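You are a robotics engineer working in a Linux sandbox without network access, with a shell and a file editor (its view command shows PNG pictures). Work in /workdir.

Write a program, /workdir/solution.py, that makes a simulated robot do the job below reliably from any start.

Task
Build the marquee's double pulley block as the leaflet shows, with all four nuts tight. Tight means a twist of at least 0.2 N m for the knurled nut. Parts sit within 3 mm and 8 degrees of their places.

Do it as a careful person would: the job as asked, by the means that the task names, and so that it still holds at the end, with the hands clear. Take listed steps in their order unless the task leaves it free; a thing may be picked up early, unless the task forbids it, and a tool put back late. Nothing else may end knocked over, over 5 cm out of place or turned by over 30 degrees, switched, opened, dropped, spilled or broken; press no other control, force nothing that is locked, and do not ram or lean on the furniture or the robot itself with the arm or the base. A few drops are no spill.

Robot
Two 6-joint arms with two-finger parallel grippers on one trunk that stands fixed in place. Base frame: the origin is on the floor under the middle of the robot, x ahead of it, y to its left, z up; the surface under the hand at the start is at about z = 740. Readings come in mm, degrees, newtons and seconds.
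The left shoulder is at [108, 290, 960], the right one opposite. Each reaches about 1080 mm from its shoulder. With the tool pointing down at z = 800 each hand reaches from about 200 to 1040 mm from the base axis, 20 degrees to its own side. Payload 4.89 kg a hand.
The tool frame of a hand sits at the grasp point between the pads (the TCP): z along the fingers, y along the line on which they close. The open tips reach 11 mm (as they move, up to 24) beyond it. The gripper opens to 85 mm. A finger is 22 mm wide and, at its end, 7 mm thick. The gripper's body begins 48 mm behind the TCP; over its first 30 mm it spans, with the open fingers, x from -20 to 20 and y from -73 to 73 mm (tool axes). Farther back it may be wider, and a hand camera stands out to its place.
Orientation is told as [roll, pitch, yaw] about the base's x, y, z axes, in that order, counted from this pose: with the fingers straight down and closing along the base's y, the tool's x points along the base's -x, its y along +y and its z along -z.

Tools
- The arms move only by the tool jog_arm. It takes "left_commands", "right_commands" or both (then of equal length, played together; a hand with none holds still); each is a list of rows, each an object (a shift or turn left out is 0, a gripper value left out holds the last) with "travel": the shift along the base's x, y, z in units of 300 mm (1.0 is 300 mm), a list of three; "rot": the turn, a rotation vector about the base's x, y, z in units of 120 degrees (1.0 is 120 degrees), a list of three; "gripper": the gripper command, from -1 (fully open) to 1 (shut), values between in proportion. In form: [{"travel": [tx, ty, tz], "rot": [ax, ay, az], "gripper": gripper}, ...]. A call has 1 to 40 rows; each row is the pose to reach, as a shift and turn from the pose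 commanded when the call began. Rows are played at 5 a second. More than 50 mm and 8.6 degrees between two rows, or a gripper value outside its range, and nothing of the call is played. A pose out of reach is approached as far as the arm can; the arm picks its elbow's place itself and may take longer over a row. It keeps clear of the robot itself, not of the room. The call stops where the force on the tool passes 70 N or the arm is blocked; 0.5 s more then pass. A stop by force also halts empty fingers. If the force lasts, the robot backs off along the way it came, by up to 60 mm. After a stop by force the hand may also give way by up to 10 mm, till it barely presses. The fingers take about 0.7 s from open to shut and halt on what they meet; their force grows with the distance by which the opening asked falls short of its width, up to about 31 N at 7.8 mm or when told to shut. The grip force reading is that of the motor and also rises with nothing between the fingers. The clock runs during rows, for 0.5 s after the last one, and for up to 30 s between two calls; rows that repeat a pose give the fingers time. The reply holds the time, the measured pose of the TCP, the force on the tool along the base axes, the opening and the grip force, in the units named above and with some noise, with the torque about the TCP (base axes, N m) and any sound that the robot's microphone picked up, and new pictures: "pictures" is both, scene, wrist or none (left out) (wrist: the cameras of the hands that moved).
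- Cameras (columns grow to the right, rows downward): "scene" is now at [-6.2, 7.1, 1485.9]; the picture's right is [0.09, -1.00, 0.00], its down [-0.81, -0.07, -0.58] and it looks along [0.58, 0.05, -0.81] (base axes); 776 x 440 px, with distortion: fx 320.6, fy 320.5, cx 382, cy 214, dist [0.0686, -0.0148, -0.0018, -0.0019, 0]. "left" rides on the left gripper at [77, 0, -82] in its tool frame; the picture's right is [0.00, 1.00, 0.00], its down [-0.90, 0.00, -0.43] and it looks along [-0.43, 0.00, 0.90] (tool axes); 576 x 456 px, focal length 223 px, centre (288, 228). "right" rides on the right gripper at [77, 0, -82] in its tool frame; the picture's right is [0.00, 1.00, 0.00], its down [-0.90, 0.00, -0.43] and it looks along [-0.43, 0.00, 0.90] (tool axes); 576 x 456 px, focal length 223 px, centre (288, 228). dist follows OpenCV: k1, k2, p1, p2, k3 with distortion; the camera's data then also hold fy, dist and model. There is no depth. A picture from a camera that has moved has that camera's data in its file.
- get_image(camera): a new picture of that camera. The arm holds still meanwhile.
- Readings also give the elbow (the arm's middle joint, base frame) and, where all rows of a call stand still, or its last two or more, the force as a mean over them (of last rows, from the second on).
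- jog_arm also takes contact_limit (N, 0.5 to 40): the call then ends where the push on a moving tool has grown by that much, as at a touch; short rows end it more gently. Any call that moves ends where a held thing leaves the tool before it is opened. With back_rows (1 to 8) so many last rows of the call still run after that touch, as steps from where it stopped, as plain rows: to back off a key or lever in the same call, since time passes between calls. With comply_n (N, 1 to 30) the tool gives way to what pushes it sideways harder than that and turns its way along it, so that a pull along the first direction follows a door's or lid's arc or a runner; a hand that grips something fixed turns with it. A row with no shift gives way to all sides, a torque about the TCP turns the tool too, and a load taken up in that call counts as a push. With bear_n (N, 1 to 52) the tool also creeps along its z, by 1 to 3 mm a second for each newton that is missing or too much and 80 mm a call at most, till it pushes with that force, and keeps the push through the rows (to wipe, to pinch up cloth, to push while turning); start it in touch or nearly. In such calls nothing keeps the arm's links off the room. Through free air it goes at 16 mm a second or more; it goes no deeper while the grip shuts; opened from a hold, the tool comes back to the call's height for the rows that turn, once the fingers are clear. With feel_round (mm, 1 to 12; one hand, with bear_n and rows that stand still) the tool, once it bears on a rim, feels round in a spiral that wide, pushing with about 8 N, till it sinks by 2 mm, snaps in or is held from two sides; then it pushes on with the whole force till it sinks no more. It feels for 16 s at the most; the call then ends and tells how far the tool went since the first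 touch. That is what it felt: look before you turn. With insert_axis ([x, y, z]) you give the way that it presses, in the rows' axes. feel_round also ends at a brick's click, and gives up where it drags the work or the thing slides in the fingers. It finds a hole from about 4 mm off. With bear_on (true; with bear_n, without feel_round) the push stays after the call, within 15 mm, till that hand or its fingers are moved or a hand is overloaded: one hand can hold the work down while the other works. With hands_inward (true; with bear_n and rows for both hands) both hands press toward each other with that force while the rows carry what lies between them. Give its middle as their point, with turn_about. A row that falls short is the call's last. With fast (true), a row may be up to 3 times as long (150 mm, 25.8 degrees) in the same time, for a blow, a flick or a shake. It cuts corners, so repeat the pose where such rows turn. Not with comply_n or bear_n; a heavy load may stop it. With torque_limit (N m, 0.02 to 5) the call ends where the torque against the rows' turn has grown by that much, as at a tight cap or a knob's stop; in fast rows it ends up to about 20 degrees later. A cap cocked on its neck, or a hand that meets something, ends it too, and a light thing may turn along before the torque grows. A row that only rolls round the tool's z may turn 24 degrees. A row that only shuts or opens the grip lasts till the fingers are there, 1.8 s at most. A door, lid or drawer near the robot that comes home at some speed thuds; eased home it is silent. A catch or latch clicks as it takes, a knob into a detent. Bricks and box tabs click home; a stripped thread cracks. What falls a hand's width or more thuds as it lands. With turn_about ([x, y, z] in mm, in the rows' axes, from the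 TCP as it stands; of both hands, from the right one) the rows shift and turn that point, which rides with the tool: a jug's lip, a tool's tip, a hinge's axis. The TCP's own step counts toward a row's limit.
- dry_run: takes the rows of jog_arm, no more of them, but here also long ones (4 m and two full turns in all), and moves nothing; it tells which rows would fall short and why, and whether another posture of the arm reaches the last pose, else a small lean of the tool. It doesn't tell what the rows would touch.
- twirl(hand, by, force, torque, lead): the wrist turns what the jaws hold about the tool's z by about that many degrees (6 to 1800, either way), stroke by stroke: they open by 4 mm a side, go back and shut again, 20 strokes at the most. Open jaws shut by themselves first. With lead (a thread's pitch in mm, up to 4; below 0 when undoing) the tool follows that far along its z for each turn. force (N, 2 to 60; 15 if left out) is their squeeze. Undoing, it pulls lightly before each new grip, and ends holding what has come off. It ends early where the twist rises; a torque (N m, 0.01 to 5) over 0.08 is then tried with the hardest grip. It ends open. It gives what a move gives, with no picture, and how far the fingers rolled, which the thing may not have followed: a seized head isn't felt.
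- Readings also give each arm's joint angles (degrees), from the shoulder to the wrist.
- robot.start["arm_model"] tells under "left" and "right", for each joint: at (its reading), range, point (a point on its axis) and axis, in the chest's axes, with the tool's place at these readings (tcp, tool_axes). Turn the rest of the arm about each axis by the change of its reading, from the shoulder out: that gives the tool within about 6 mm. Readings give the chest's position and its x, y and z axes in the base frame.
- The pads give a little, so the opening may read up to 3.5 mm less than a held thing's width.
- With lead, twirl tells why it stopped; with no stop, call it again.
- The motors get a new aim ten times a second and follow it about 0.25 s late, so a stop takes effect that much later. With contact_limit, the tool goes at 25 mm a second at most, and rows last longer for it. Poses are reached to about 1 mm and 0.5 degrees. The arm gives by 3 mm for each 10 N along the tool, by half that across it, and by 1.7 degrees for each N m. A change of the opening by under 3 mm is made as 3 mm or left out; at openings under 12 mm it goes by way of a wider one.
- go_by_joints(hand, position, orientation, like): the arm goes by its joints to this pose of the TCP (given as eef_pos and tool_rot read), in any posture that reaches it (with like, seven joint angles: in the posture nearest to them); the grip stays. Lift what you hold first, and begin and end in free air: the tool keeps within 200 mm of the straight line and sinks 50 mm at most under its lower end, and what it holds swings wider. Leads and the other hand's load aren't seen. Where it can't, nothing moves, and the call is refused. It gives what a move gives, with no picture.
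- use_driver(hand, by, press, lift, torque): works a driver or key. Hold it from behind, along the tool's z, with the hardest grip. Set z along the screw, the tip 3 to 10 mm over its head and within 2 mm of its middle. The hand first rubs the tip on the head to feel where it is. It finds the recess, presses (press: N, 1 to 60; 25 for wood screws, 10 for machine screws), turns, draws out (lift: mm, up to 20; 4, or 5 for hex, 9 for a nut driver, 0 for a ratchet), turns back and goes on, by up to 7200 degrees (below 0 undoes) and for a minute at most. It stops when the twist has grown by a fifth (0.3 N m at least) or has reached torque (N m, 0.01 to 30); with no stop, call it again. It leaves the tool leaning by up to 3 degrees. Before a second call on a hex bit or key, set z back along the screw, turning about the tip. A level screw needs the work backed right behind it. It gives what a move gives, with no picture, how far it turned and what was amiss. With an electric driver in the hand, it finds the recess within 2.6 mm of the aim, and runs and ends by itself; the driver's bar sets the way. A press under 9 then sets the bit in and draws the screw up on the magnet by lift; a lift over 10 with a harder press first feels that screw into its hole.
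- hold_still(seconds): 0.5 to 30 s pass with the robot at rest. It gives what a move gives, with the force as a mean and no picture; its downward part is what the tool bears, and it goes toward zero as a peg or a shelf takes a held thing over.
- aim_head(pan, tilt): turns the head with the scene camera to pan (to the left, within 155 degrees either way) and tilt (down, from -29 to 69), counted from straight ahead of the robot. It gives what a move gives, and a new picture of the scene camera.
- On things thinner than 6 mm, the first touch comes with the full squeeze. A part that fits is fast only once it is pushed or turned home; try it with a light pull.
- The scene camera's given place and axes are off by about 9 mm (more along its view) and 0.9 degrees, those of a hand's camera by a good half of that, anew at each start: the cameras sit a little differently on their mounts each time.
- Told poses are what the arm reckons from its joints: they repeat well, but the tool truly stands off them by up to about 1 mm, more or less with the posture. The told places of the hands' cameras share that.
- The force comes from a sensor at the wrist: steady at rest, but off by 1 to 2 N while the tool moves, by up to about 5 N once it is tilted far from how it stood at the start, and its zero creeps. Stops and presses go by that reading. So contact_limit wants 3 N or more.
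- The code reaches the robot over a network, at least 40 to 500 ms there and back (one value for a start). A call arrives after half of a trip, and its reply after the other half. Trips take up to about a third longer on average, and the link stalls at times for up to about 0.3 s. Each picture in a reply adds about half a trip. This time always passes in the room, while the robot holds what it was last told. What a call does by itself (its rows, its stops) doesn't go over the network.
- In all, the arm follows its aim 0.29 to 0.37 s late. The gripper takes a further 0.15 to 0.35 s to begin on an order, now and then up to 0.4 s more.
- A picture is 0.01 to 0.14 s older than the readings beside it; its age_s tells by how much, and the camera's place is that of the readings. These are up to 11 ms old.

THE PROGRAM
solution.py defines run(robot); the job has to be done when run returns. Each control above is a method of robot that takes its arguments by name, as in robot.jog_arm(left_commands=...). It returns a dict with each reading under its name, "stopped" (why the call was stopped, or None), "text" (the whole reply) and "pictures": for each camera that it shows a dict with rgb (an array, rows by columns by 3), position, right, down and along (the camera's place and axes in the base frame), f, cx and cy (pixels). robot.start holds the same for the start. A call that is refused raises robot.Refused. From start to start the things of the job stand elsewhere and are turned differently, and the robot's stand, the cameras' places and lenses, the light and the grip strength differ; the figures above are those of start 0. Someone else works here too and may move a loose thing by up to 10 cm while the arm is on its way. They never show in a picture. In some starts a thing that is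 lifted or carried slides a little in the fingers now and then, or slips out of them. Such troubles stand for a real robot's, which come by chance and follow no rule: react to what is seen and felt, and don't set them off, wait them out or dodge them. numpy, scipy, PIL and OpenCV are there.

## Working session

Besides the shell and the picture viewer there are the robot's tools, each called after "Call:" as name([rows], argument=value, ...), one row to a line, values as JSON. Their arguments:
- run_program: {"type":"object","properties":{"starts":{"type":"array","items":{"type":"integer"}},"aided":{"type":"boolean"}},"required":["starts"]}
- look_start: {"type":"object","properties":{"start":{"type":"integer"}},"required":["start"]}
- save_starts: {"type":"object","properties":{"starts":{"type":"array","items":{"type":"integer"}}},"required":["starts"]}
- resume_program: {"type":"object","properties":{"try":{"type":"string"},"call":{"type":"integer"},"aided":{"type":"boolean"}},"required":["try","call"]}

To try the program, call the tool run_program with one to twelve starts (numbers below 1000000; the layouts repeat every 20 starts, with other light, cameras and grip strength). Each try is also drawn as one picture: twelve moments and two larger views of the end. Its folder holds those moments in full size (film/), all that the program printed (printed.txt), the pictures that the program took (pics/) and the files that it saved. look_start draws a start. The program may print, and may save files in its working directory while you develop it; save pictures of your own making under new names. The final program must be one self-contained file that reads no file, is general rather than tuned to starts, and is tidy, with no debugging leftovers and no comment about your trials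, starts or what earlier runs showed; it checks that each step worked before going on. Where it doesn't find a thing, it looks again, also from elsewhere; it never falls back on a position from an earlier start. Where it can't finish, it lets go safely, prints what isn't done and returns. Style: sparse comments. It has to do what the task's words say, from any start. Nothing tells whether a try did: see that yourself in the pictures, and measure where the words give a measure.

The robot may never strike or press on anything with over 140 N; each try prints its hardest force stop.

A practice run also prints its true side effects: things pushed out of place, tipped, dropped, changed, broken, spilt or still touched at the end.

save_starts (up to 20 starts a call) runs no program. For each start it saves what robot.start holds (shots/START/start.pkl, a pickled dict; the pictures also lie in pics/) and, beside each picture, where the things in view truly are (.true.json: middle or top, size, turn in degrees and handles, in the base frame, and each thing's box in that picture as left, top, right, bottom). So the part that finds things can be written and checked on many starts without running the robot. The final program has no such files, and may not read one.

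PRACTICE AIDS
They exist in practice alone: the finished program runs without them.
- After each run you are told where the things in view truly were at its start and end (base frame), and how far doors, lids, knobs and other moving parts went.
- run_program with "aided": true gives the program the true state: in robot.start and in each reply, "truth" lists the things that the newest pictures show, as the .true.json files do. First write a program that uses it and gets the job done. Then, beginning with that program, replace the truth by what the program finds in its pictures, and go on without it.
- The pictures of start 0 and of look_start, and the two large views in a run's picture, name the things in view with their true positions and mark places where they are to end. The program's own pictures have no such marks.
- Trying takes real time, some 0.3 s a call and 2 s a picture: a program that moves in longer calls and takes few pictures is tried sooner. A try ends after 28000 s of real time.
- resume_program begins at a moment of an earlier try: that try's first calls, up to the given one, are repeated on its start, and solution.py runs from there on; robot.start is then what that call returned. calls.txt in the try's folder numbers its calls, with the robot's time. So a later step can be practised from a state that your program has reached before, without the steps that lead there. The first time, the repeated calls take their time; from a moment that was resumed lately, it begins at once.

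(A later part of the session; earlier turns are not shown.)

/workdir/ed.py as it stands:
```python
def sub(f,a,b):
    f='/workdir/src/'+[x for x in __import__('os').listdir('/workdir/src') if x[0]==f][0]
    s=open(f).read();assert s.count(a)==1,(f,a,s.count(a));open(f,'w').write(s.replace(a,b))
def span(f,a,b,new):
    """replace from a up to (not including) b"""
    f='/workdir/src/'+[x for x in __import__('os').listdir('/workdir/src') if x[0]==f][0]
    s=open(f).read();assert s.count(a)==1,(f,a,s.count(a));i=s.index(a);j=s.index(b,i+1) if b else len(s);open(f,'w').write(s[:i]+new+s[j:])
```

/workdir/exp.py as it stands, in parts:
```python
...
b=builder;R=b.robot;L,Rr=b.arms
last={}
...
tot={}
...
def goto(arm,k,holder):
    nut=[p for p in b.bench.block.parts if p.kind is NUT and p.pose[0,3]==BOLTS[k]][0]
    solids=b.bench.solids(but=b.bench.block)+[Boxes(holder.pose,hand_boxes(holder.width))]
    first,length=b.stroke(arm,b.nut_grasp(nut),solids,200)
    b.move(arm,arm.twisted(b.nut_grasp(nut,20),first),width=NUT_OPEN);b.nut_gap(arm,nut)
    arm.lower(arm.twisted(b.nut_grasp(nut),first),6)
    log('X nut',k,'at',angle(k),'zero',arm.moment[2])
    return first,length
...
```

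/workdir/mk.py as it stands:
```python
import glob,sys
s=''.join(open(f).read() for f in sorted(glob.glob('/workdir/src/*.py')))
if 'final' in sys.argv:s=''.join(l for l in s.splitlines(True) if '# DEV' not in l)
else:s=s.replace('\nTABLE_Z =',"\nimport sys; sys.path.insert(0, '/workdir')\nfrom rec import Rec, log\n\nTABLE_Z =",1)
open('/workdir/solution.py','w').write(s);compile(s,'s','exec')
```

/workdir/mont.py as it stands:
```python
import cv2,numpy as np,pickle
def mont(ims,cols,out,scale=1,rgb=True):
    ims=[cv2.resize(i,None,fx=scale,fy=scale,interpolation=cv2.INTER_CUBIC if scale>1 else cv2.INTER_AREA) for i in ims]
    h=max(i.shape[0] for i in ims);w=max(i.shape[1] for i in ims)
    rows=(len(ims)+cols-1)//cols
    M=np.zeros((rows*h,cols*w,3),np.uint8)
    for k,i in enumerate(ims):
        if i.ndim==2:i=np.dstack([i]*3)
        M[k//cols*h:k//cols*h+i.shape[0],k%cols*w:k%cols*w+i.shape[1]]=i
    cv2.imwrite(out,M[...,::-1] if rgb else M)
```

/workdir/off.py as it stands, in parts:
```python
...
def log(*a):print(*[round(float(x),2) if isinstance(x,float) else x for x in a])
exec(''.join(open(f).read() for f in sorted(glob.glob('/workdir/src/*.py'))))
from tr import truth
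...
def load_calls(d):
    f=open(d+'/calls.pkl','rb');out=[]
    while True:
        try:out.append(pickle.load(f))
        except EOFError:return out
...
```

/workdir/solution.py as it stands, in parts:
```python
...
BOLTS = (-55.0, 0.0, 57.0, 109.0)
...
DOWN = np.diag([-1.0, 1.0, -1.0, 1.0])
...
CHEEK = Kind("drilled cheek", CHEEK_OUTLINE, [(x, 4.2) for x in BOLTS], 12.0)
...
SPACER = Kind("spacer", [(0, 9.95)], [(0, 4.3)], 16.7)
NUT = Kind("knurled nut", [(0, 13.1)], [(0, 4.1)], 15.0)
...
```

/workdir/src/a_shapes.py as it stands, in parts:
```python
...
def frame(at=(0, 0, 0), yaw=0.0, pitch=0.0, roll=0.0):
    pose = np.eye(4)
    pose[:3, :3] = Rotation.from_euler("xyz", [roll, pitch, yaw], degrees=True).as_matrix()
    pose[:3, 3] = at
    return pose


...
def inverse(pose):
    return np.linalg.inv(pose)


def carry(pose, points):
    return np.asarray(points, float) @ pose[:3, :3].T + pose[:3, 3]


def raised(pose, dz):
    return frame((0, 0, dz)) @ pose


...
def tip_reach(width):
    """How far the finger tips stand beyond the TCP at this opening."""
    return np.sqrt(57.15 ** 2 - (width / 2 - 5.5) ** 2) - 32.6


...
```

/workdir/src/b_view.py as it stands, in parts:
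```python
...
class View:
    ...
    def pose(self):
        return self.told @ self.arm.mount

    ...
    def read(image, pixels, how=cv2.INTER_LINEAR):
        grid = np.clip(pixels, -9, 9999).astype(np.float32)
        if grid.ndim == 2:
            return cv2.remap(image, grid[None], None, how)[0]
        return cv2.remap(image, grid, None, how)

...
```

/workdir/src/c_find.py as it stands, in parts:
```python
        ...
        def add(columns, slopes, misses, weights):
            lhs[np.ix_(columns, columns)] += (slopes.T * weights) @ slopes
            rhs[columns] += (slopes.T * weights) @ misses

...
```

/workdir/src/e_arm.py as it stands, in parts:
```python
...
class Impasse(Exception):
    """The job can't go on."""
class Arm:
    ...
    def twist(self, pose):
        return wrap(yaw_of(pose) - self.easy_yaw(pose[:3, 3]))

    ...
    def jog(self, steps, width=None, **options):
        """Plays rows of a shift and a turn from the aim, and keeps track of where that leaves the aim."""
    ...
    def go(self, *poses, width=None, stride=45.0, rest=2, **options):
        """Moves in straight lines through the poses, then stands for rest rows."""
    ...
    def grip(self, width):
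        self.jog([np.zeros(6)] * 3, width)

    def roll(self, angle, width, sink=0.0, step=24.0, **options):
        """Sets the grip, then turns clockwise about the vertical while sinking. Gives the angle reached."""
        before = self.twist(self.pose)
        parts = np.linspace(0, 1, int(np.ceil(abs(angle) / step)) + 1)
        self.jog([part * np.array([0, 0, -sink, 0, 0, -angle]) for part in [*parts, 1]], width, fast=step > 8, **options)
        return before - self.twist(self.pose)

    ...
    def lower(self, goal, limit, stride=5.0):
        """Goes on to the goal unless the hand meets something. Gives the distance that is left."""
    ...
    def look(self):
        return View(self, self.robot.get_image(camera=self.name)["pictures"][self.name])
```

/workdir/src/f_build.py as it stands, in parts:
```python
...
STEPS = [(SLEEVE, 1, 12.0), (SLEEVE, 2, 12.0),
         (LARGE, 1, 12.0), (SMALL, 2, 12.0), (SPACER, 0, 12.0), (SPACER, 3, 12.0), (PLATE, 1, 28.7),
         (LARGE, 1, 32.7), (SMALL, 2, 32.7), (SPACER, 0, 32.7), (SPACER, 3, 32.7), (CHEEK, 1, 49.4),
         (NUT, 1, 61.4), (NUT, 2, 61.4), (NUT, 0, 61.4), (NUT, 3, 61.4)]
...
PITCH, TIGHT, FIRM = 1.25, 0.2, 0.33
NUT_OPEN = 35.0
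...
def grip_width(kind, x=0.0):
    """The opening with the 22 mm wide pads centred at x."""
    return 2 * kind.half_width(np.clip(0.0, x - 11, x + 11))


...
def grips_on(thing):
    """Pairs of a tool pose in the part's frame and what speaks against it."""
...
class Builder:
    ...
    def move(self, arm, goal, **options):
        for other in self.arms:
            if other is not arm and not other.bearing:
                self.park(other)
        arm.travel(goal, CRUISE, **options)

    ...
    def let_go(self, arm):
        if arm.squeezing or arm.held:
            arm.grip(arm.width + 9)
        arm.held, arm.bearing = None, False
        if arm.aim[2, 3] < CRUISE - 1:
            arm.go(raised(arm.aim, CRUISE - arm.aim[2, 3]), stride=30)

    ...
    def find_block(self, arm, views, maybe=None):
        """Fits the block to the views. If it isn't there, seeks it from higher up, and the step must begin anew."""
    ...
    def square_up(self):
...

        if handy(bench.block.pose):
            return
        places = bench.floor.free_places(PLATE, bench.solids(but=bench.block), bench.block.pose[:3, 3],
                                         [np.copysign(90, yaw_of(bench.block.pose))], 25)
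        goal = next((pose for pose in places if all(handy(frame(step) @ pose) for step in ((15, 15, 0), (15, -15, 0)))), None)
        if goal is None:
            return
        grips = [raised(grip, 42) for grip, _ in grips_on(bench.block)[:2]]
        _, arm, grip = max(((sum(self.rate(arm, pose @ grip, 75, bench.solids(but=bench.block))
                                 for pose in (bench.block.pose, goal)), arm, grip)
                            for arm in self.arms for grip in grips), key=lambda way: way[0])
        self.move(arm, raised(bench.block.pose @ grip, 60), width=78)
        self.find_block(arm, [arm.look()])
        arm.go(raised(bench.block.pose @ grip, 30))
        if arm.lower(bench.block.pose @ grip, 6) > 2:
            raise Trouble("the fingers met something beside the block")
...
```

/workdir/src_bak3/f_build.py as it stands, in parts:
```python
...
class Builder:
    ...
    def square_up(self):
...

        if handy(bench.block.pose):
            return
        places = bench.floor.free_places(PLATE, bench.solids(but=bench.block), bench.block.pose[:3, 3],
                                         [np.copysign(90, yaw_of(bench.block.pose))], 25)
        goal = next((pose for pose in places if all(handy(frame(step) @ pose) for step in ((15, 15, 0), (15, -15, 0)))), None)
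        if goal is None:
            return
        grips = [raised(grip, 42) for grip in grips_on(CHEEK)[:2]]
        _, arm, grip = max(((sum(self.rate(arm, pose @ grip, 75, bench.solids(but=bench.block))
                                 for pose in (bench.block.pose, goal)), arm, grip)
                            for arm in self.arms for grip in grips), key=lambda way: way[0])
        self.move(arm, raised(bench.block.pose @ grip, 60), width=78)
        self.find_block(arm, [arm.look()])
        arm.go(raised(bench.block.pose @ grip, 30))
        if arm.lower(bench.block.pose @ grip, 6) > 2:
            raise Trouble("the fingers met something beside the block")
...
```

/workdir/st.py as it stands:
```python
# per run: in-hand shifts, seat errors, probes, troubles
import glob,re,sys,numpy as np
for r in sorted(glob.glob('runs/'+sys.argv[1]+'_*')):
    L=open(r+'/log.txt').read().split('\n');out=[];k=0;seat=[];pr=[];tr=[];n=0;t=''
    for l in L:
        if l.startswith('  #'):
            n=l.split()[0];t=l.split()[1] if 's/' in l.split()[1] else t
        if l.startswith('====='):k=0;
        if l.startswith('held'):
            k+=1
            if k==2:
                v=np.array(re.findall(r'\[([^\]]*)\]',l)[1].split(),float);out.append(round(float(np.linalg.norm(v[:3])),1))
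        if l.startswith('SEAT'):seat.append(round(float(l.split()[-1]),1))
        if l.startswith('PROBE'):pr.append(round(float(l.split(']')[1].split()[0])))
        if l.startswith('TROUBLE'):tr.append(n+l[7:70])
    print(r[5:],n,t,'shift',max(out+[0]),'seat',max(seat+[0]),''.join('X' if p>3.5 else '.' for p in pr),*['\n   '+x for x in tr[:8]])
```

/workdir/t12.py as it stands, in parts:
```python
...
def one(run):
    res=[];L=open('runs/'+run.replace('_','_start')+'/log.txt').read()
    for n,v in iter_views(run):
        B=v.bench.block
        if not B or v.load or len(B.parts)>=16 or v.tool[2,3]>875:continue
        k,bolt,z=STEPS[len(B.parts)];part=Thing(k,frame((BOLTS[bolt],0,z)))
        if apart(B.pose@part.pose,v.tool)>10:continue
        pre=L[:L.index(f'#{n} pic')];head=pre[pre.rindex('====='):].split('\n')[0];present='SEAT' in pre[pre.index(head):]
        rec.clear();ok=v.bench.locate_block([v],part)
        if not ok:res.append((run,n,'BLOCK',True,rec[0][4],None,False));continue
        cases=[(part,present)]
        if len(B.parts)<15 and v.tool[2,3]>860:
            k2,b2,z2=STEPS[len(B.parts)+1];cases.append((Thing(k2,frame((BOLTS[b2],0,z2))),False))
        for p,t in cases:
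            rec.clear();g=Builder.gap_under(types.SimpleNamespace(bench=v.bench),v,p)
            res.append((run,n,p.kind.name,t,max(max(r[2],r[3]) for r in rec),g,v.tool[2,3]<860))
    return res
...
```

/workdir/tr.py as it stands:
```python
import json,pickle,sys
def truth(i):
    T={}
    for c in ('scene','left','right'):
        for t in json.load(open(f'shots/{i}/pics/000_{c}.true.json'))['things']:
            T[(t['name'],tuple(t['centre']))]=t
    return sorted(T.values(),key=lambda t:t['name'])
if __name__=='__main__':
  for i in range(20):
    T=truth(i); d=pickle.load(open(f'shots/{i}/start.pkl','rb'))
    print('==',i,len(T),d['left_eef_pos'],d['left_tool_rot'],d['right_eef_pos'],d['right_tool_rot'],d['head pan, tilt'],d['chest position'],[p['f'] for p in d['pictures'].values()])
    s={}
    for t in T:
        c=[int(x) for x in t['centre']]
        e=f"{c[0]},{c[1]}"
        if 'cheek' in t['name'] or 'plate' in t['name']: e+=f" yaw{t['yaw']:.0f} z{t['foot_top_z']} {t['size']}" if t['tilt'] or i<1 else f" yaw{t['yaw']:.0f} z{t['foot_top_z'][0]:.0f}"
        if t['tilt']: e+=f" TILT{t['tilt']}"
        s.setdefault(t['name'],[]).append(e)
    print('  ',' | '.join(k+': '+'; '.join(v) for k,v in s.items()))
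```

```bash
cd /workdir && python - <<'E'
import sys; sys.path.insert(0,'/workdir')
from ed import *
sub('f',"[raised(grip, 42) for grip in grips_on(CHEEK)[:2]]","[raised(grip, 42) for grip, _ in grips_on(bench.block)[:2]]")
E
python mk.py; python - <<'E'
import json
d=json.load(open('/workdir/shots/0/pics/000_scene.true.json'))
d=d if isinstance(d,list) else d.get('things',d)
seen=set()
for t in d:
    if t['name'] not in seen:seen.add(t['name']);print(t)
E
cat > tz.py <<'E'
from off import *
for run in sys.argv[1:]:
    d='runs/'+run.replace('_','_start');prev={};tot={};Z={};L=open(d+'/log.txt').read();n0=int(L[L.index('X pass 0'):].split('#')[1].split()[0]);print(run,n0)
    for n,name,kw,r in load_calls(d):
        T=r.get('truth',[]);B=[t for t in T if t['name'].startswith(('bolted','drilled'))]
        if not B or n<n0-130:continue
        M=inverse(frame(B[0]['centre'],B[0]['yaw']))
        for t in T:
            k=int(np.argmin(abs(np.array(BOLTS)-26-carry(M,t['centre'])[0])));z=t['centre'][2]
            if t['name'].startswith('knur') and 800<z<811:
                y=t['yaw']-B[0]['yaw']
                if k in prev and n>=n0:tot[k]=tot.get(k,0)+(prev[k]-y+90)%360-90
                prev[k]=y;key=k
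            elif t['name'].startswith(('drilled','eye')):key=t['name'][:4]
            else:continue
            if Z.get(key,z)!=z or key not in Z and isinstance(key,str):print('  #',n,key,Z.get(key),'->',z,'angle',tot.get(key),t.get('size'))
            Z[key]=z
E
python tz.py 018_24 018_25 018_38
```

```text
{'name': 'bolted cheek', 'centre': [673.0, 105.0, 779.0], 'size': [198.0, 62.0, 77.0], 'yaw': -168.0, 'tilt': 0, 'foot_top_z': [740.0, 817.0], 'box': [359, 134, 380, 196]}
{'name': 'axle sleeve', 'centre': [613.0, 302.0, 758.0], 'size': [16.0, 16.0, 36.0], 'yaw': -6.0, 'tilt': 0, 'foot_top_z': [740.0, 776.0], 'box': [298, 173, 306, 184]}
{'name': 'large sheave', 'centre': [451.0, 120.0, 748.0], 'size': [56.0, 56.0, 16.0], 'yaw': 79.0, 'tilt': 0, 'foot_top_z': [740.0, 755.0], 'box': [346, 220, 367, 241]}
{'name': 'small sheave', 'centre': [409.0, 284.0, 748.0], 'size': [40.0, 40.0, 16.0], 'yaw': 28.0, 'tilt': 0, 'foot_top_z': [740.0, 755.0], 'box': [284, 232, 300, 247]}
{'name': 'spacer', 'centre': [757.0, 289.0, 748.0], 'size': [20.0, 20.0, 17.0], 'yaw': 45.0, 'tilt': 0, 'foot_top_z': [740.0, 757.0], 'box': [313, 144, 320, 152]}
{'name': 'eye plate', 'centre': [659.0, -202.0, 758.0], 'size': [240.0, 62.0, 4.0], 'yaw': -93.0, 'tilt': 0, 'foot_top_z': [756.0, 760.0], 'box': [432, 168, 514, 186]}
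{'name': 'drilled cheek', 'centre': [382.0, -68.0, 746.0], 'size': [198.0, 62.0, 12.0], 'yaw': -146.0, 'tilt': 0, 'foot_top_z': [740.0, 752.0], 'box': [403, 228, 452, 293]}
{'name': 'knurled nut', 'centre': [612.0, -18.0, 747.0], 'size': [26.0, 26.0, 15.0], 'yaw': -142.0, 'tilt': 0, 'foot_top_z': [740.0, 755.0], 'box': [404, 183, 414, 192]}
018_24 418
  # 288 eye  None -> 771.0 angle None [240.0, 62.0, 4.0]
  # 288 dril None -> 796.0 angle None [198.0, 62.0, 12.0]
  # 413 3 810.0 -> 809.0 angle None [26.0, 26.0, 15.0]
  # 427 1 810.0 -> 809.0 angle 147.0 [26.0, 26.0, 15.0]
  # 462 dril 796.0 -> 795.0 angle None [198.0, 62.0, 12.0]
  # 492 dril 795.0 -> 796.0 angle None [198.0, 62.0, 12.0]
  # 499 dril 796.0 -> 795.0 angle None [198.0, 62.0, 12.0]
  # 503 2 810.0 -> 809.0 angle 200.0 [26.0, 26.0, 15.0]
  # 555 dril 795.0 -> 796.0 angle None [198.0, 62.0, 12.0]
  # 562 dril 796.0 -> 795.0 angle None [198.0, 62.0, 12.0]
  # 589 dril 795.0 -> 796.0 angle None [198.0, 62.0, 12.0]
  # 596 dril 796.0 -> 795.0 angle None [198.0, 62.0, 12.0]
  # 624 dril 795.0 -> 796.0 angle None [198.0, 62.0, 12.0]
  # 631 dril 796.0 -> 795.0 angle None [198.0, 62.0, 12.0]
  # 676 dril 795.0 -> 796.0 angle None [198.0, 62.0, 12.0]
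  # 683 dril 796.0 -> 795.0 angle None [198.0, 62.0, 12.0]
  # 716 dril 795.0 -> 796.0 angle None [198.0, 62.0, 12.0]
018_25 403
  # 273 eye  None -> 771.0 angle None [240.0, 62.0, 4.0]
  # 273 dril None -> 796.0 angle None [198.0, 62.0, 12.0]
  # 307 2 810.0 -> 809.0 angle None [26.0, 26.0, 15.0]
  # 398 3 810.0 -> 809.0 angle None [26.0, 26.0, 15.0]
  # 412 1 810.0 -> 809.0 angle 106.0 [26.0, 26.0, 15.0]
  # 455 2 809.0 -> 810.0 angle 0.0 [26.0, 26.0, 15.0]
  # 456 eye  771.0 -> 772.0 angle None [240.0, 62.0, 4.0]
  # 456 1 809.0 -> 810.0 angle 173.0 [26.0, 26.0, 15.0]
  # 457 eye  772.0 -> 771.0 angle None [240.0, 62.0, 4.0]
  # 457 1 810.0 -> 809.0 angle 173.0 [26.0, 26.0, 15.0]
  # 459 2 810.0 -> 809.0 angle 0.0 [26.0, 26.0, 15.0]
  # 460 2 809.0 -> 810.0 angle 0.0 [26.0, 26.0, 15.0]
  # 462 1 809.0 -> 810.0 angle 173.0 [26.0, 26.0, 15.0]
  # 463 1 810.0 -> 809.0 angle 173.0 [26.0, 26.0, 15.0]
  # 464 1 809.0 -> 810.0 angle 173.0 [26.0, 26.0, 15.0]
  # 465 1 810.0 -> 809.0 angle 173.0 [26.0, 26.0, 15.0]
  # 465 2 810.0 -> 809.0 angle 0.0 [26.0, 26.0, 15.0]
  # 489 dril 796.0 -> 795.0 angle None [198.0, 62.0, 12.0]
  # 515 dril 795.0 -> 796.0 angle None [198.0, 62.0, 12.0]
  # 516 3 809.0 -> 810.0 angle 142.0 [26.0, 26.0, 15.0]
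  # 516 2 809.0 -> 810.0 angle 136.0 [26.0, 26.0, 15.0]
  # 517 3 810.0 -> 809.0 angle 142.0 [26.0, 26.0, 15.0]
  # 517 2 810.0 -> 809.0 angle 136.0 [26.0, 26.0, 15.0]
  # 518 3 809.0 -> 810.0 angle 142.0 [26.0, 26.0, 15.0]
  # 518 2 809.0 -> 810.0 angle 136.0 [26.0, 26.0, 15.0]
  # 519 dril 796.0 -> 795.0 angle None [198.0, 62.0, 12.0]
  # 519 3 810.0 -> 809.0 angle 142.0 [26.0, 26.0, 15.0]
  # 519 2 810.0 -> 809.0 angle 136.0 [26.0, 26.0, 15.0]
  # 522 dril 795.0 -> 796.0 angle None [198.0, 62.0, 12.0]
  # 529 dril 796.0 -> 795.0 angle None [198.0, 62.0, 12.0]
  # 568 dril 795.0 -> 796.0 angle None [198.0, 62.0, 12.0]
  # 572 dril 796.0 -> 795.0 angle None [198.0, 62.0, 12.0]
  # 573 dril 795.0 -> 796.0 angle None [198.0, 62.0, 12.0]
  # 585 eye  771.0 -> 772.0 angle None [240.0, 62.0, 4.0]
  # 586 eye  772.0 -> 771.0 angle None [240.0, 62.0, 4.0]
  # 588 dril 796.0 -> 795.0 angle None [198.0, 62.0, 12.0]
  # 591 dril 795.0 -> 796.0 angle None [198.0, 62.0, 12.0]
  # 598 dril 796.0 -> 795.0 angle None [198.0, 62.0, 12.0]
  # 648 dril 795.0 -> 796.0 angle None [198.0, 62.0, 12.0]
  # 655 dril 796.0 -> 795.0 angle None [198.0, 62.0, 12.0]
  # 685 dril 795.0 -> 796.0 angle None [198.0, 62.0, 12.0]
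  # 692 eye  771.0 -> 772.0 angle None [240.0, 62.0, 4.0]
  # 693 1 809.0 -> 810.0 angle 240.0 [26.0, 26.0, 15.0]
  # 698 eye  772.0 -> 771.0 angle None [240.0, 62.0, 4.0]
  # 698 1 810.0 -> 809.0 angle 241.0 [26.0, 26.0, 15.0]
  # 699 eye  771.0 -> 772.0 angle None [240.0, 62.0, 4.0]
  # 699 1 809.0 -> 810.0 angle 241.0 [26.0, 26.0, 15.0]
  # 701 eye  772.0 -> 771.0 angle None [240.0, 62.0, 4.0]
  # 701 1 810.0 -> 809.0 angle 241.0 [26.0, 26.0, 15.0]
  # 702 eye  771.0 -> 772.0 angle None [240.0, 62.0, 4.0]
  # 702 1 809.0 -> 810.0 angle 241.0 [26.0, 26.0, 15.0]
  # 707 eye  772.0 -> 771.0 angle None [240.0, 62.0, 4.0]
  # 707 dril 796.0 -> 795.0 angle None [198.0, 62.0, 12.0]
  # 707 1 810.0 -> 809.0 angle 241.0 [26.0, 26.0, 15.0]
  # 710 dril 795.0 -> 796.0 angle None [198.0, 62.0, 12.0]
  # 717 dril 796.0 -> 795.0 angle None [198.0, 62.0, 12.0]
  # 755 dril 795.0 -> 796.0 angle None [198.0, 62.0, 12.0]
018_38 368
  # 238 eye  None -> 771.0 angle None [240.0, 62.0, 4.0]
  # 238 dril None -> 796.0 angle None [198.0, 62.0, 12.0]
  # 291 2 810.0 -> 809.0 angle None [26.0, 26.0, 15.0]
  # 377 1 810.0 -> 809.0 angle 179.0 [26.0, 26.0, 15.0]
  # 410 0 810.0 -> 809.0 angle 176.0 [26.0, 26.0, 15.0]
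  # 433 2 809.0 -> 810.0 angle -1.0 [26.0, 26.0, 15.0]
  # 435 1 809.0 -> 810.0 angle 256.0 [26.0, 26.0, 15.0]
  # 435 0 809.0 -> 810.0 angle 227.0 [26.0, 26.0, 15.0]
  # 436 eye  771.0 -> 772.0 angle None [240.0, 62.0, 4.0]
  # 437 eye  772.0 -> 771.0 angle None [240.0, 62.0, 4.0]
  # 437 2 810.0 -> 809.0 angle 0.0 [26.0, 26.0, 15.0]
  # 437 1 810.0 -> 809.0 angle 256.0 [26.0, 26.0, 15.0]
  # 437 0 810.0 -> 809.0 angle 227.0 [26.0, 26.0, 15.0]
  # 459 dril 796.0 -> 795.0 angle None [198.0, 62.0, 12.0]
  # 507 dril 795.0 -> 796.0 angle None [198.0, 62.0, 12.0]
  # 514 dril 796.0 -> 795.0 angle None [198.0, 62.0, 12.0]
  # 563 dril 795.0 -> 796.0 angle None [198.0, 62.0, 12.0]
  # 565 eye  771.0 -> 772.0 angle None [240.0, 62.0, 4.0]
  # 565 1 809.0 -> 810.0 angle 328.0 [26.0, 26.0, 15.0]
  # 565 0 809.0 -> 810.0 angle 250.0 [26.0, 26.0, 15.0]
  # 566 2 809.0 -> 810.0 angle 148.0 [26.0, 26.0, 15.0]
  # 567 2 810.0 -> 809.0 angle 148.0 [26.0, 26.0, 15.0]
  # 568 2 809.0 -> 810.0 angle 148.0 [26.0, 26.0, 15.0]
  # 569 2 810.0 -> 809.0 angle 148.0 [26.0, 26.0, 15.0]
  # 570 2 809.0 -> 810.0 angle 149.0 [26.0, 26.0, 15.0]
  # 571 eye  772.0 -> 771.0 angle None [240.0, 62.0, 4.0]
  # 571 dril 796.0 -> 795.0 angle None [198.0, 62.0, 12.0]
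  # 571 2 810.0 -> 809.0 angle 149.0 [26.0, 26.0, 15.0]
  # 571 1 810.0 -> 809.0 angle 329.0 [26.0, 26.0, 15.0]
  # 571 0 810.0 -> 809.0 angle 253.0 [26.0, 26.0, 15.0]
  # 574 dril 795.0 -> 796.0 angle None [198.0, 62.0, 12.0]
  # 581 dril 796.0 -> 795.0 angle None [198.0, 62.0, 12.0]
  # 644 dril 795.0 -> 796.0 angle None [198.0, 62.0, 12.0]
  # 651 dril 796.0 -> 795.0 angle None [198.0, 62.0, 12.0]
  # 678 dril 795.0 -> 796.0 angle None [198.0, 62.0, 12.0]
  # 680 dril 796.0 -> 795.0 angle None [198.0, 62.0, 12.0]
  # 681 dril 795.0 -> 796.0 angle None [198.0, 62.0, 12.0]
  # 683 dril 796.0 -> 795.0 angle None [198.0, 62.0, 12.0]
  # 684 dril 795.0 -> 796.0 angle None [198.0, 62.0, 12.0]
  # 685 dril 796.0 -> 795.0 angle None [198.0, 62.0, 12.0]
  # 689 dril 795.0 -> 796.0 angle None [198.0, 62.0, 12.0]
  # 696 dril 796.0 -> 795.0 angle None [198.0, 62.0, 12.0]
  # 769 dril 795.0 -> 796.0 angle None [198.0, 62.0, 12.0]
```

```bash
cd /workdir && cp exp2.py exp_protocol.py && cat > exp2.py <<'E'
STEPS[:]=[(SPACER,0,12.),(SPACER,0,28.8),(SPACER,0,45.6),(NUT,1,61.4),(NUT,0,62.4)]
def zs(k):
    T=last['r']['truth'];B=[t for t in T if t['name'].startswith('bolted')][0];M=inverse(frame(B['centre'],B['yaw']))
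    for t in T:
        if t['name'].startswith('knur') and t['centre'][2]>780 and np.argmin(abs(np.array(BOLTS)-26-carry(M,t['centre'])[0]))==k:
            y=t['yaw']-B['yaw'];p,s=tot.get(k,(y,0));s+=(p-y+90)%360-90;tot[k]=(y,s)
            return s,(t['centre'][2],t['foot_top_z'][0],B['foot_top_z'][1]),y
    return np.nan,None,0
def walk(arm,k,d,n,until=9):
    s='';z0=None
    for i in range(n):
        arm.jog([np.array([0,0,-d/360*PITCH,0,0,-d],float)]);a,z,y=zs(k);s+=f' {a:.0f}:{arm.moment[2]*100:.0f}'+(f' {z}' if z!=z0 else '');z0=z
        if abs(arm.moment[2])>until:break
    log(f'X {k} {d:+g}',s,'yaw',y);return abs(arm.moment[2])>until
def protocol(_):
    bench=b.bench;holder=max(b.arms,key=lambda a:a.side*bench.block.pose[1,0]);arm=b.arms[holder is b.arms[0]]
    width=grip_width(CHEEK,107);grip=frame((104,0,9.5),0,45)@DOWN@frame((0,0,-tip_reach(width)))
    b.move(holder,raised(bench.block.pose@grip,80),width=width+16);b.find_block(holder,[holder.look()])
    holder.go(bench.block.pose@frame((50,0,80))@grip,bench.block.pose@frame((50,0,10))@grip);holder.lower(bench.block.pose@frame((8,0,0))@grip,7);holder.grip(0);holder.bearing=True
    for k in (1,0):
        first,length=goto(arm,k,holder)
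        for s in range(5):
            arm.grip(0);hit=walk(arm,k,10,length//10,0.25);arm.roll(arm.twist(arm.aim)-first+40*hit,NUT_OPEN)
            if hit:break
        arm.grip(0)
        walk(arm,k,0.5,10,0.25);walk(arm,k,-0.5,12);walk(arm,k,-3,4);walk(arm,k,1.5,20,0.45);walk(arm,k,-0.5,14);walk(arm,k,4,20)
        arm.grip(NUT_OPEN);b.let_go(arm)
    holder.grip(width+16);holder.go(bench.block.pose@frame((50,0,10))@grip)
    raise Impasse('exp')
old=b.build
def build():
    old();protocol(0)
b.build=build
E
echo '{"hook":"exp.py"}' > cfg.json
```

```text
(no output)
```

Call:
run_program(starts=[24,25], aided=true)

```text
start 24: the program crashed; ended at 384 s after 173 calls; force stops 0; side effects: none; picture: runs/019_start24/film.png
truly, at the start (base frame, mm): bolted cheek middle [587.0, -8.0, 779.0], turned -86.0 degrees; axle sleeve middle [761.0, 220.0, 758.0], turned 95.0 degrees; axle sleeve middle [473.0, 348.0, 758.0], turned -6.0 degrees; large sheave middle [676.0, 115.0, 748.0], turned -112.0 degrees; small sheave middle [535.0, 221.0, 748.0], turned -138.0 degrees; spacer middle [360.0, 67.0, 748.0], turned -40.0 degrees; spacer middle [409.0, 73.0, 748.0], turned -113.0 degrees; large sheave middle [714.0, 11.0, 748.0], turned 9.0 degrees; small sheave middle [458.0, 243.0, 748.0], turned -75.0 degrees; spacer middle [504.0, -25.0, 748.0], turned -4.0 degrees; spacer middle [693.0, -96.0, 748.0], turned -154.0 degrees; eye plate middle [544.0, -265.0, 758.0], turned -108.0 degrees; drilled cheek middle [393.0, -168.0, 749.0], turned 25.0 degrees; knurled nut middle [394.0, -64.0, 747.0], turned -124.0 degrees; knurled nut middle [449.0, -36.0, 747.0], turned -66.0 degrees; knurled nut middle [357.0, -363.0, 747.0], turned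 90.0 degrees
truly, at the end (base frame, mm): bolted cheek middle [697.0, 8.0, 779.0], turned -33.0 degrees; axle sleeve middle [761.0, 220.0, 758.0], turned 95.0 degrees; axle sleeve middle [473.0, 348.0, 758.0], turned -6.0 degrees; large sheave middle [761.0, -81.0, 748.0], turned -5.0 degrees; small sheave middle [537.0, 238.0, 748.0], turned -133.0 degrees; spacer middle [629.0, 52.0, 794.0], turned 56.0 degrees; spacer middle [629.0, 52.0, 777.0], turned -1.0 degrees; large sheave middle [701.0, -55.0, 748.0], turned 37.0 degrees; small sheave middle [458.0, 243.0, 748.0], turned -75.0 degrees; spacer middle [629.0, 52.0, 760.0], turned 113.0 degrees; spacer middle [724.0, -85.0, 748.0], turned 16.0 degrees; eye plate middle [544.0, -265.0, 758.0], turned -108.0 degrees; drilled cheek middle [393.0, -168.0, 749.0], turned 25.0 degrees; knurled nut middle [629.0, 52.0, 810.0], turned 1.0 degrees; knurled nut middle [449.0, -36.0, 747.0], turned -66.0 degrees; knurled nut middle [675.0, 22.0, 810.0], turned -87.0 degrees
Trying again: the spacer left the fingers.
Trying again: the block isn't where it was.
Trying again: the block isn't where it was.
Traceback (most recent call last):
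  File "solution.py", line 1554, in run
    task()
    ~~~~^^
  File "<string>", line 32, in build
  File "<string>", line 18, in protocol
  File "solution.py", line 991, in move
    arm.travel(goal, CRUISE, **options)
    ~~~~~~~~~~^^^^^^^^^^^^^^^^^^^^^^^^^
  File "solution.py", line 909, in travel
    raise Trouble(f"the {self.name} hand was stopped on its way ({self.stopped})")
<run_path>.Trouble: the right hand was stopped on its way (None)

start 25: the program crashed; ended at 498 s after 260 calls; force stops 0; side effects: block axle1 is still touched; picture: runs/019_start25/film.png
truly, at the start (base frame, mm): bolted cheek middle [498.0, -49.0, 779.0], turned -95.0 degrees; axle sleeve middle [390.0, -57.0, 758.0], turned 33.0 degrees; axle sleeve middle [432.0, -51.0, 758.0], turned 91.0 degrees; large sheave middle [486.0, 300.0, 748.0], turned 29.0 degrees; small sheave middle [410.0, 74.0, 748.0], turned 19.0 degrees; spacer middle [353.0, 183.0, 748.0], turned -116.0 degrees; spacer middle [569.0, 37.0, 748.0], turned -55.0 degrees; large sheave middle [582.0, 128.0, 748.0], turned 78.0 degrees; small sheave middle [336.0, 127.0, 748.0], turned 84.0 degrees; spacer middle [629.0, -116.0, 748.0], turned -43.0 degrees; spacer middle [367.0, -196.0, 748.0], turned -158.0 degrees; eye plate middle [598.0, -348.0, 758.0], turned -91.0 degrees; drilled cheek middle [397.0, -288.0, 746.0], turned 81.0 degrees; knurled nut middle [372.0, -484.0, 747.0], turned 48.0 degrees; knurled nut middle [323.0, -318.0, 747.0], turned -42.0 degrees; knurled nut middle [378.0, -110.0, 747.0], turned -164.0 degrees
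truly, at the end (base frame, mm): bolted cheek middle [521.0, 66.0, 779.0], turned 56.0 degrees; axle sleeve middle [347.0, -5.0, 758.0], turned 66.0 degrees; axle sleeve middle [387.0, 116.0, 758.0], turned -171.0 degrees; large sheave middle [486.0, 300.0, 748.0], turned 29.0 degrees; small sheave middle [471.0, 184.0, 748.0], turned 66.0 degrees; spacer middle [476.0, -1.0, 777.0], turned 69.0 degrees; spacer middle [476.0, -1.0, 760.0], turned 151.0 degrees; large sheave middle [606.0, 117.0, 748.0], turned 85.0 degrees; small sheave middle [336.0, 127.0, 748.0], turned 84.0 degrees; spacer middle [476.0, -1.0, 794.0], turned 171.0 degrees; spacer middle [367.0, -196.0, 748.0], turned -158.0 degrees; eye plate middle [598.0, -348.0, 758.0], turned -91.0 degrees; drilled cheek middle [397.0, -288.0, 746.0], turned 81.0 degrees; knurled nut middle [476.0, -1.0, 810.0], turned -97.0 degrees; knurled nut middle [323.0, -318.0, 747.0], turned -42.0 degrees; knurled nut middle [506.0, 45.0, 809.0], turned 1.0 degrees
Trying again: the block isn't where it was.
Trying again: the block isn't where it was.
Traceback (most recent call last):
  File "solution.py", line 1554, in run
    task()
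    ~~~~^^
  File "<string>", line 32, in build
  File "<string>", line 21, in protocol
  File "<string>", line 21, in goto
  File "solution.py", line 1394, in nut_gap
    self.find_block(arm, [view])
    ~~~~~~~~~~~~~~~^^^^^^^^^^^^^
  File "solution.py", line 1296, in find_block
    raise Trouble("the block isn't where it was")
<run_path>.Trouble: the block isn't where it was
```

```bash
cd /workdir; python st.py 019; for r in runs/019_*; do echo $r; grep -E "^X " $r/log.txt | cut -c3- | sed 's/\.0//g'; done
```

```text
019_start24 #173 384s/518 shift 0 seat 1.6 ..... 
   #68 the spacer left the fingers 
   #124 the block isn't where it was 
   #166 the block isn't where it was
019_start25 #260 497s/799 shift 0 seat 1.3 ..... 
   #110 the block isn't where it was 
   #147 the block isn't where it was
runs/019_start24
runs/019_start25
nut 1 at 0 zero -03
1 +10  161:2 (810, 802, 817) 171:1 181:1 (809, 802, 817) 191:-1 201:0 211:10 217:9 221:18 (809, 802, 818) 227:27 yaw -59
1 +0.5  227:14 (809, 802, 817) 227:18 227:19 227:12 227:16 227:21 (809, 802, 818) 227:20 227:20 227:19 227:17 (809, 802, 817) yaw -59
1 -0.5  227:9 (809, 802, 818) 226:-12 (809, 802, 817) 226:-17 226:-7 227:-8 226:-9 227:-8 227:-8 227:-9 226:-8 227:-8 227:-8 yaw -59
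1 -3  227:-23 (809, 802, 817) 227:-27 (809, 802, 818) 225:-27 223:-24 (810, 802, 818) yaw -55
1 +1.5  223:7 (809, 802, 817) 223:3 222:2 223:4 223:3 223:13 223:18 (810, 802, 818) 223:16 (809, 802, 817) 223:21 (809, 802, 818) 223:1 (809, 802, 817) 223:4 224:3 223:5 223:4 223:4 224:4 223:2 223:4 223:3 224:3 yaw -56
1 -0.5  224:3 (809, 802, 817) 223:-2 223:-8 223:-8 223:-10 223:-8 223:-11 223:-9 223:-9 223:-8 224:-9 223:-9 223:-7 223:-8 yaw -55
1 +4  223:2 (809, 802, 817) 224:3 223:3 223:5 224:3 223:4 224:3 223:4 224:3 224:3 223:-1 223:5 223:2 223:4 223:4 223:3 223:3 223:5 223:1 223:4 yaw -55
```

```bash
cd /workdir && cat cfg.json && ls && wc -l src/*.py && cat mk.py
```

```text
{"hook":"exp.py"}
__pycache__
cal004.pkl
cfg.json
dev.py
ed.py
exp.py
exp2.py
exp_protocol.py
geo.py
lg
mk.py
mont.py
off.py
pics
rec.py
runs
shots
solution.py
src
src_bak1
src_bak2
src_bak3
st.py
start0
sv.py
t1.py
t10.py
t11.py
t12.py
t2.py
t3.py
t4.py
t5.py
t6.py
t7.py
t8.py
t9.py
tg.py
tn.py
tr.py
tz.py
  263 src/a_shapes.py
  192 src/b_view.py
  174 src/c_find.py
  157 src/d_bench.py
  134 src/e_arm.py
  639 src/f_build.py
 1559 total
import glob,sys
s=''.join(open(f).read() for f in sorted(glob.glob('/workdir/src/*.py')))
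if 'final' in sys.argv:s=''.join(l for l in s.splitlines(True) if '# DEV' not in l)
else:s=s.replace('\nTABLE_Z =',"\nimport sys; sys.path.insert(0, '/workdir')\nfrom rec import Rec, log\n\nTABLE_Z =",1)
open('/workdir/solution.py','w').write(s);compile(s,'s','exec')
```

```bash
cd /workdir && cat src/e_arm.py
```

```text
# ---------------------------------------------------------------- arms

class Trouble(Exception):
    """A step didn't work out, and may be tried again."""


class Impasse(Exception):
    """The job can't go on."""


class Arm:
    def __init__(self, robot, name):
        self.robot, self.name = robot, name
        self.side = 1 if name == "left" else -1
        self.shoulder = np.array([60.0, 420.0 * self.side])
        self.home = frame((400, 520 * self.side, 1020)) @ DOWN
        self.mount, self.table = np.eye(4), TABLE_Z
        self.held, self.held_width, self.bearing = None, 0.0, False
        self.note(robot.start)
        self.aim = self.pose

    def note(self, reply):
        roll, pitch, yaw = reply[self.name + "_tool_rot"]
        self.pose = frame(reply[self.name + "_eef_pos"], yaw, pitch, roll) @ DOWN
        self.force = np.array(reply.get(self.name + "_mean force", reply[self.name + "_contact_force"]), float)
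        self.moment = np.array(reply[self.name + "_moment"], float)
        self.width = reply[self.name + "_grip_width"]
        self.squeezing = reply[self.name + "_gripper_force"] > 2
        self.stopped = reply["stopped"]
        return reply

    def has_lost(self):
        return self.held is not None and abs(self.width - self.held_width) > 5

    def stretch(self, point):
        return np.linalg.norm(point[..., :2] - self.shoulder, axis=-1)

    def reaches(self, point, spare=0.0):
        return (self.stretch(point) > 265 + spare) & (self.stretch(point) < 880 - spare)

    def can_take(self, tool):
        """Whether the arm reaches a pose with its wrist in range and well over the table."""
        wrist = carry(tool, (0, 0, -242))
        outward = tool[:2, 2] @ (wrist[:2] - self.shoulder) / self.stretch(wrist)
        return (self.reaches(wrist) and self.reaches(tool[:3, 3], -60) and abs(self.twist(tool)) < 160
                and tilt_of(tool) < 58 and wrist[2] - 100 * outward > TABLE_Z + 155)

    def within_reach(self, pose):
        out, pose = self.stretch(pose[:3, 3]), pose.copy()
        pose[:2, 3] = self.shoulder + (pose[:2, 3] - self.shoulder) * np.clip(out, 270, 875) / out
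        return pose

    def easy_yaw(self, point):
        """The yaw at which the wrist stands in the middle of its range."""
        dx, dy = point[:2] - self.shoulder
        return np.degrees(np.arctan2(dy, dx) + self.side * np.arcsin(min(1.0, 133 / np.hypot(dx, dy))))

    def twist(self, pose):
        return wrap(yaw_of(pose) - self.easy_yaw(pose[:3, 3]))

    def twisted(self, point, twist):
        return frame(point, self.easy_yaw(point) + twist) @ DOWN

    def jog(self, steps, width=None, **options):
        """Plays rows of a shift and a turn from the aim, and keeps track of where that leaves the aim."""
        rows = [{"travel": (step[:3] / 300).tolist(), "rot": (step[3:] / 120).tolist()} for step in steps]
        if width is not None:
            rows[0]["gripper"] = float(np.clip(1 - width / 42.5, -1, 1))
        self.note(self.robot.jog_arm(**{self.name + "_commands": rows}, **options))
        goal = nudge(np.r_[0, 0, 0, steps[-1][3:]]) @ self.aim
        goal[:3, 3] = self.aim[:3, 3] + steps[-1][:3]
        off = as_step(inverse(goal) @ self.pose)
        loaded = np.linalg.norm(self.force) > 3.5 and np.linalg.norm(off[:3]) < 15 and not self.stopped
        self.aim = goal if loaded else goal @ nudge(off * np.where(abs(off) > 1.3, 1.0, 0.25))
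        if width is None and self.has_lost():
            raise Trouble(f"the {self.held.kind.name} left the fingers")

    def go(self, *poses, width=None, stride=45.0, rest=2, **options):
        """Moves in straight lines through the poses, then stands for rest rows."""
        path, last = [], self.aim
        for pose in poses:
            shift = pose[:3, 3] - last[:3, 3]
            turn = as_step(pose @ inverse(last))[3:]
            count = max(1, int(np.ceil(max(np.linalg.norm(shift) / stride, np.linalg.norm(turn) / 7.8))))
            for part in np.arange(1, count + 1) / count:
                between = nudge(np.r_[0, 0, 0, part * turn]) @ last
                between[:3, 3] = last[:3, 3] + part * shift
                path.append(between)
            last = pose
        while path:
            piece, path = path[:22], path[22:]
            piece += [last] * (0 if path else rest)
            steps = [np.r_[(pose - self.aim)[:3, 3], as_step(pose @ inverse(self.aim))[3:]] for pose in piece]
            self.jog(steps, width, **options)
            if self.stopped:
                return

    def grip(self, width):
        self.jog([np.zeros(6)] * 3, width)

    def roll(self, angle, width, sink=0.0, step=24.0, **options):
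        """Sets the grip, then turns clockwise about the vertical while sinking. Gives the angle reached."""
        before = self.twist(self.pose)
        parts = np.linspace(0, 1, int(np.ceil(abs(angle) / step)) + 1)
        self.jog([part * np.array([0, 0, -sink, 0, 0, -angle]) for part in [*parts, 1]], width, fast=step > 8, **options)
        return before - self.twist(self.pose)

    def travel(self, goal, height, **options):
        """Goes up to a height, across, with the wrist turning within its range, and to the goal."""
        start, end = self.aim[:3, 3], goal[:3, 3]
        yaws = [self.easy_yaw(pose[:3, 3]) + self.twist(pose) for pose in (self.aim, goal)]
        start, end = np.r_[start[:2], max(height, start[2])], np.r_[end[:2], max(height, end[2])]
        way = [raised(self.aim, start[2] - self.aim[2, 3])] * bool(start[2] > self.aim[2, 3] + 1)
        count = int(max(abs(yaws[1] - yaws[0]) / 90, np.linalg.norm(end - start) / 180)) + 1
        for part in np.arange(1, count) / count:
            way.append(self.within_reach(frame(start + part * (end - start), np.interp(part, (0, 1), yaws)) @ DOWN))
        way += [raised(goal, end[2] - goal[2, 3])] * bool(end[2] > goal[2, 3] + 1)
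        self.go(*way, goal, **options)
        if np.linalg.norm((goal - self.pose)[:3, 3]) > 12:
            raise Trouble(f"the {self.name} hand was stopped on its way ({self.stopped})")

    def lower(self, goal, limit, stride=5.0):
        """Goes on to the goal unless the hand meets something. Gives the distance that is left."""
        left = np.inf
        while True:
            self.go(goal, stride=stride, contact_limit=limit)
            before, left = left, np.linalg.norm((goal - self.pose)[:3, 3])
            if not self.stopped or left < 1.2 or left > before - 0.7:
                return left

    def look(self):
        return View(self, self.robot.get_image(camera=self.name)["pictures"][self.name])
```

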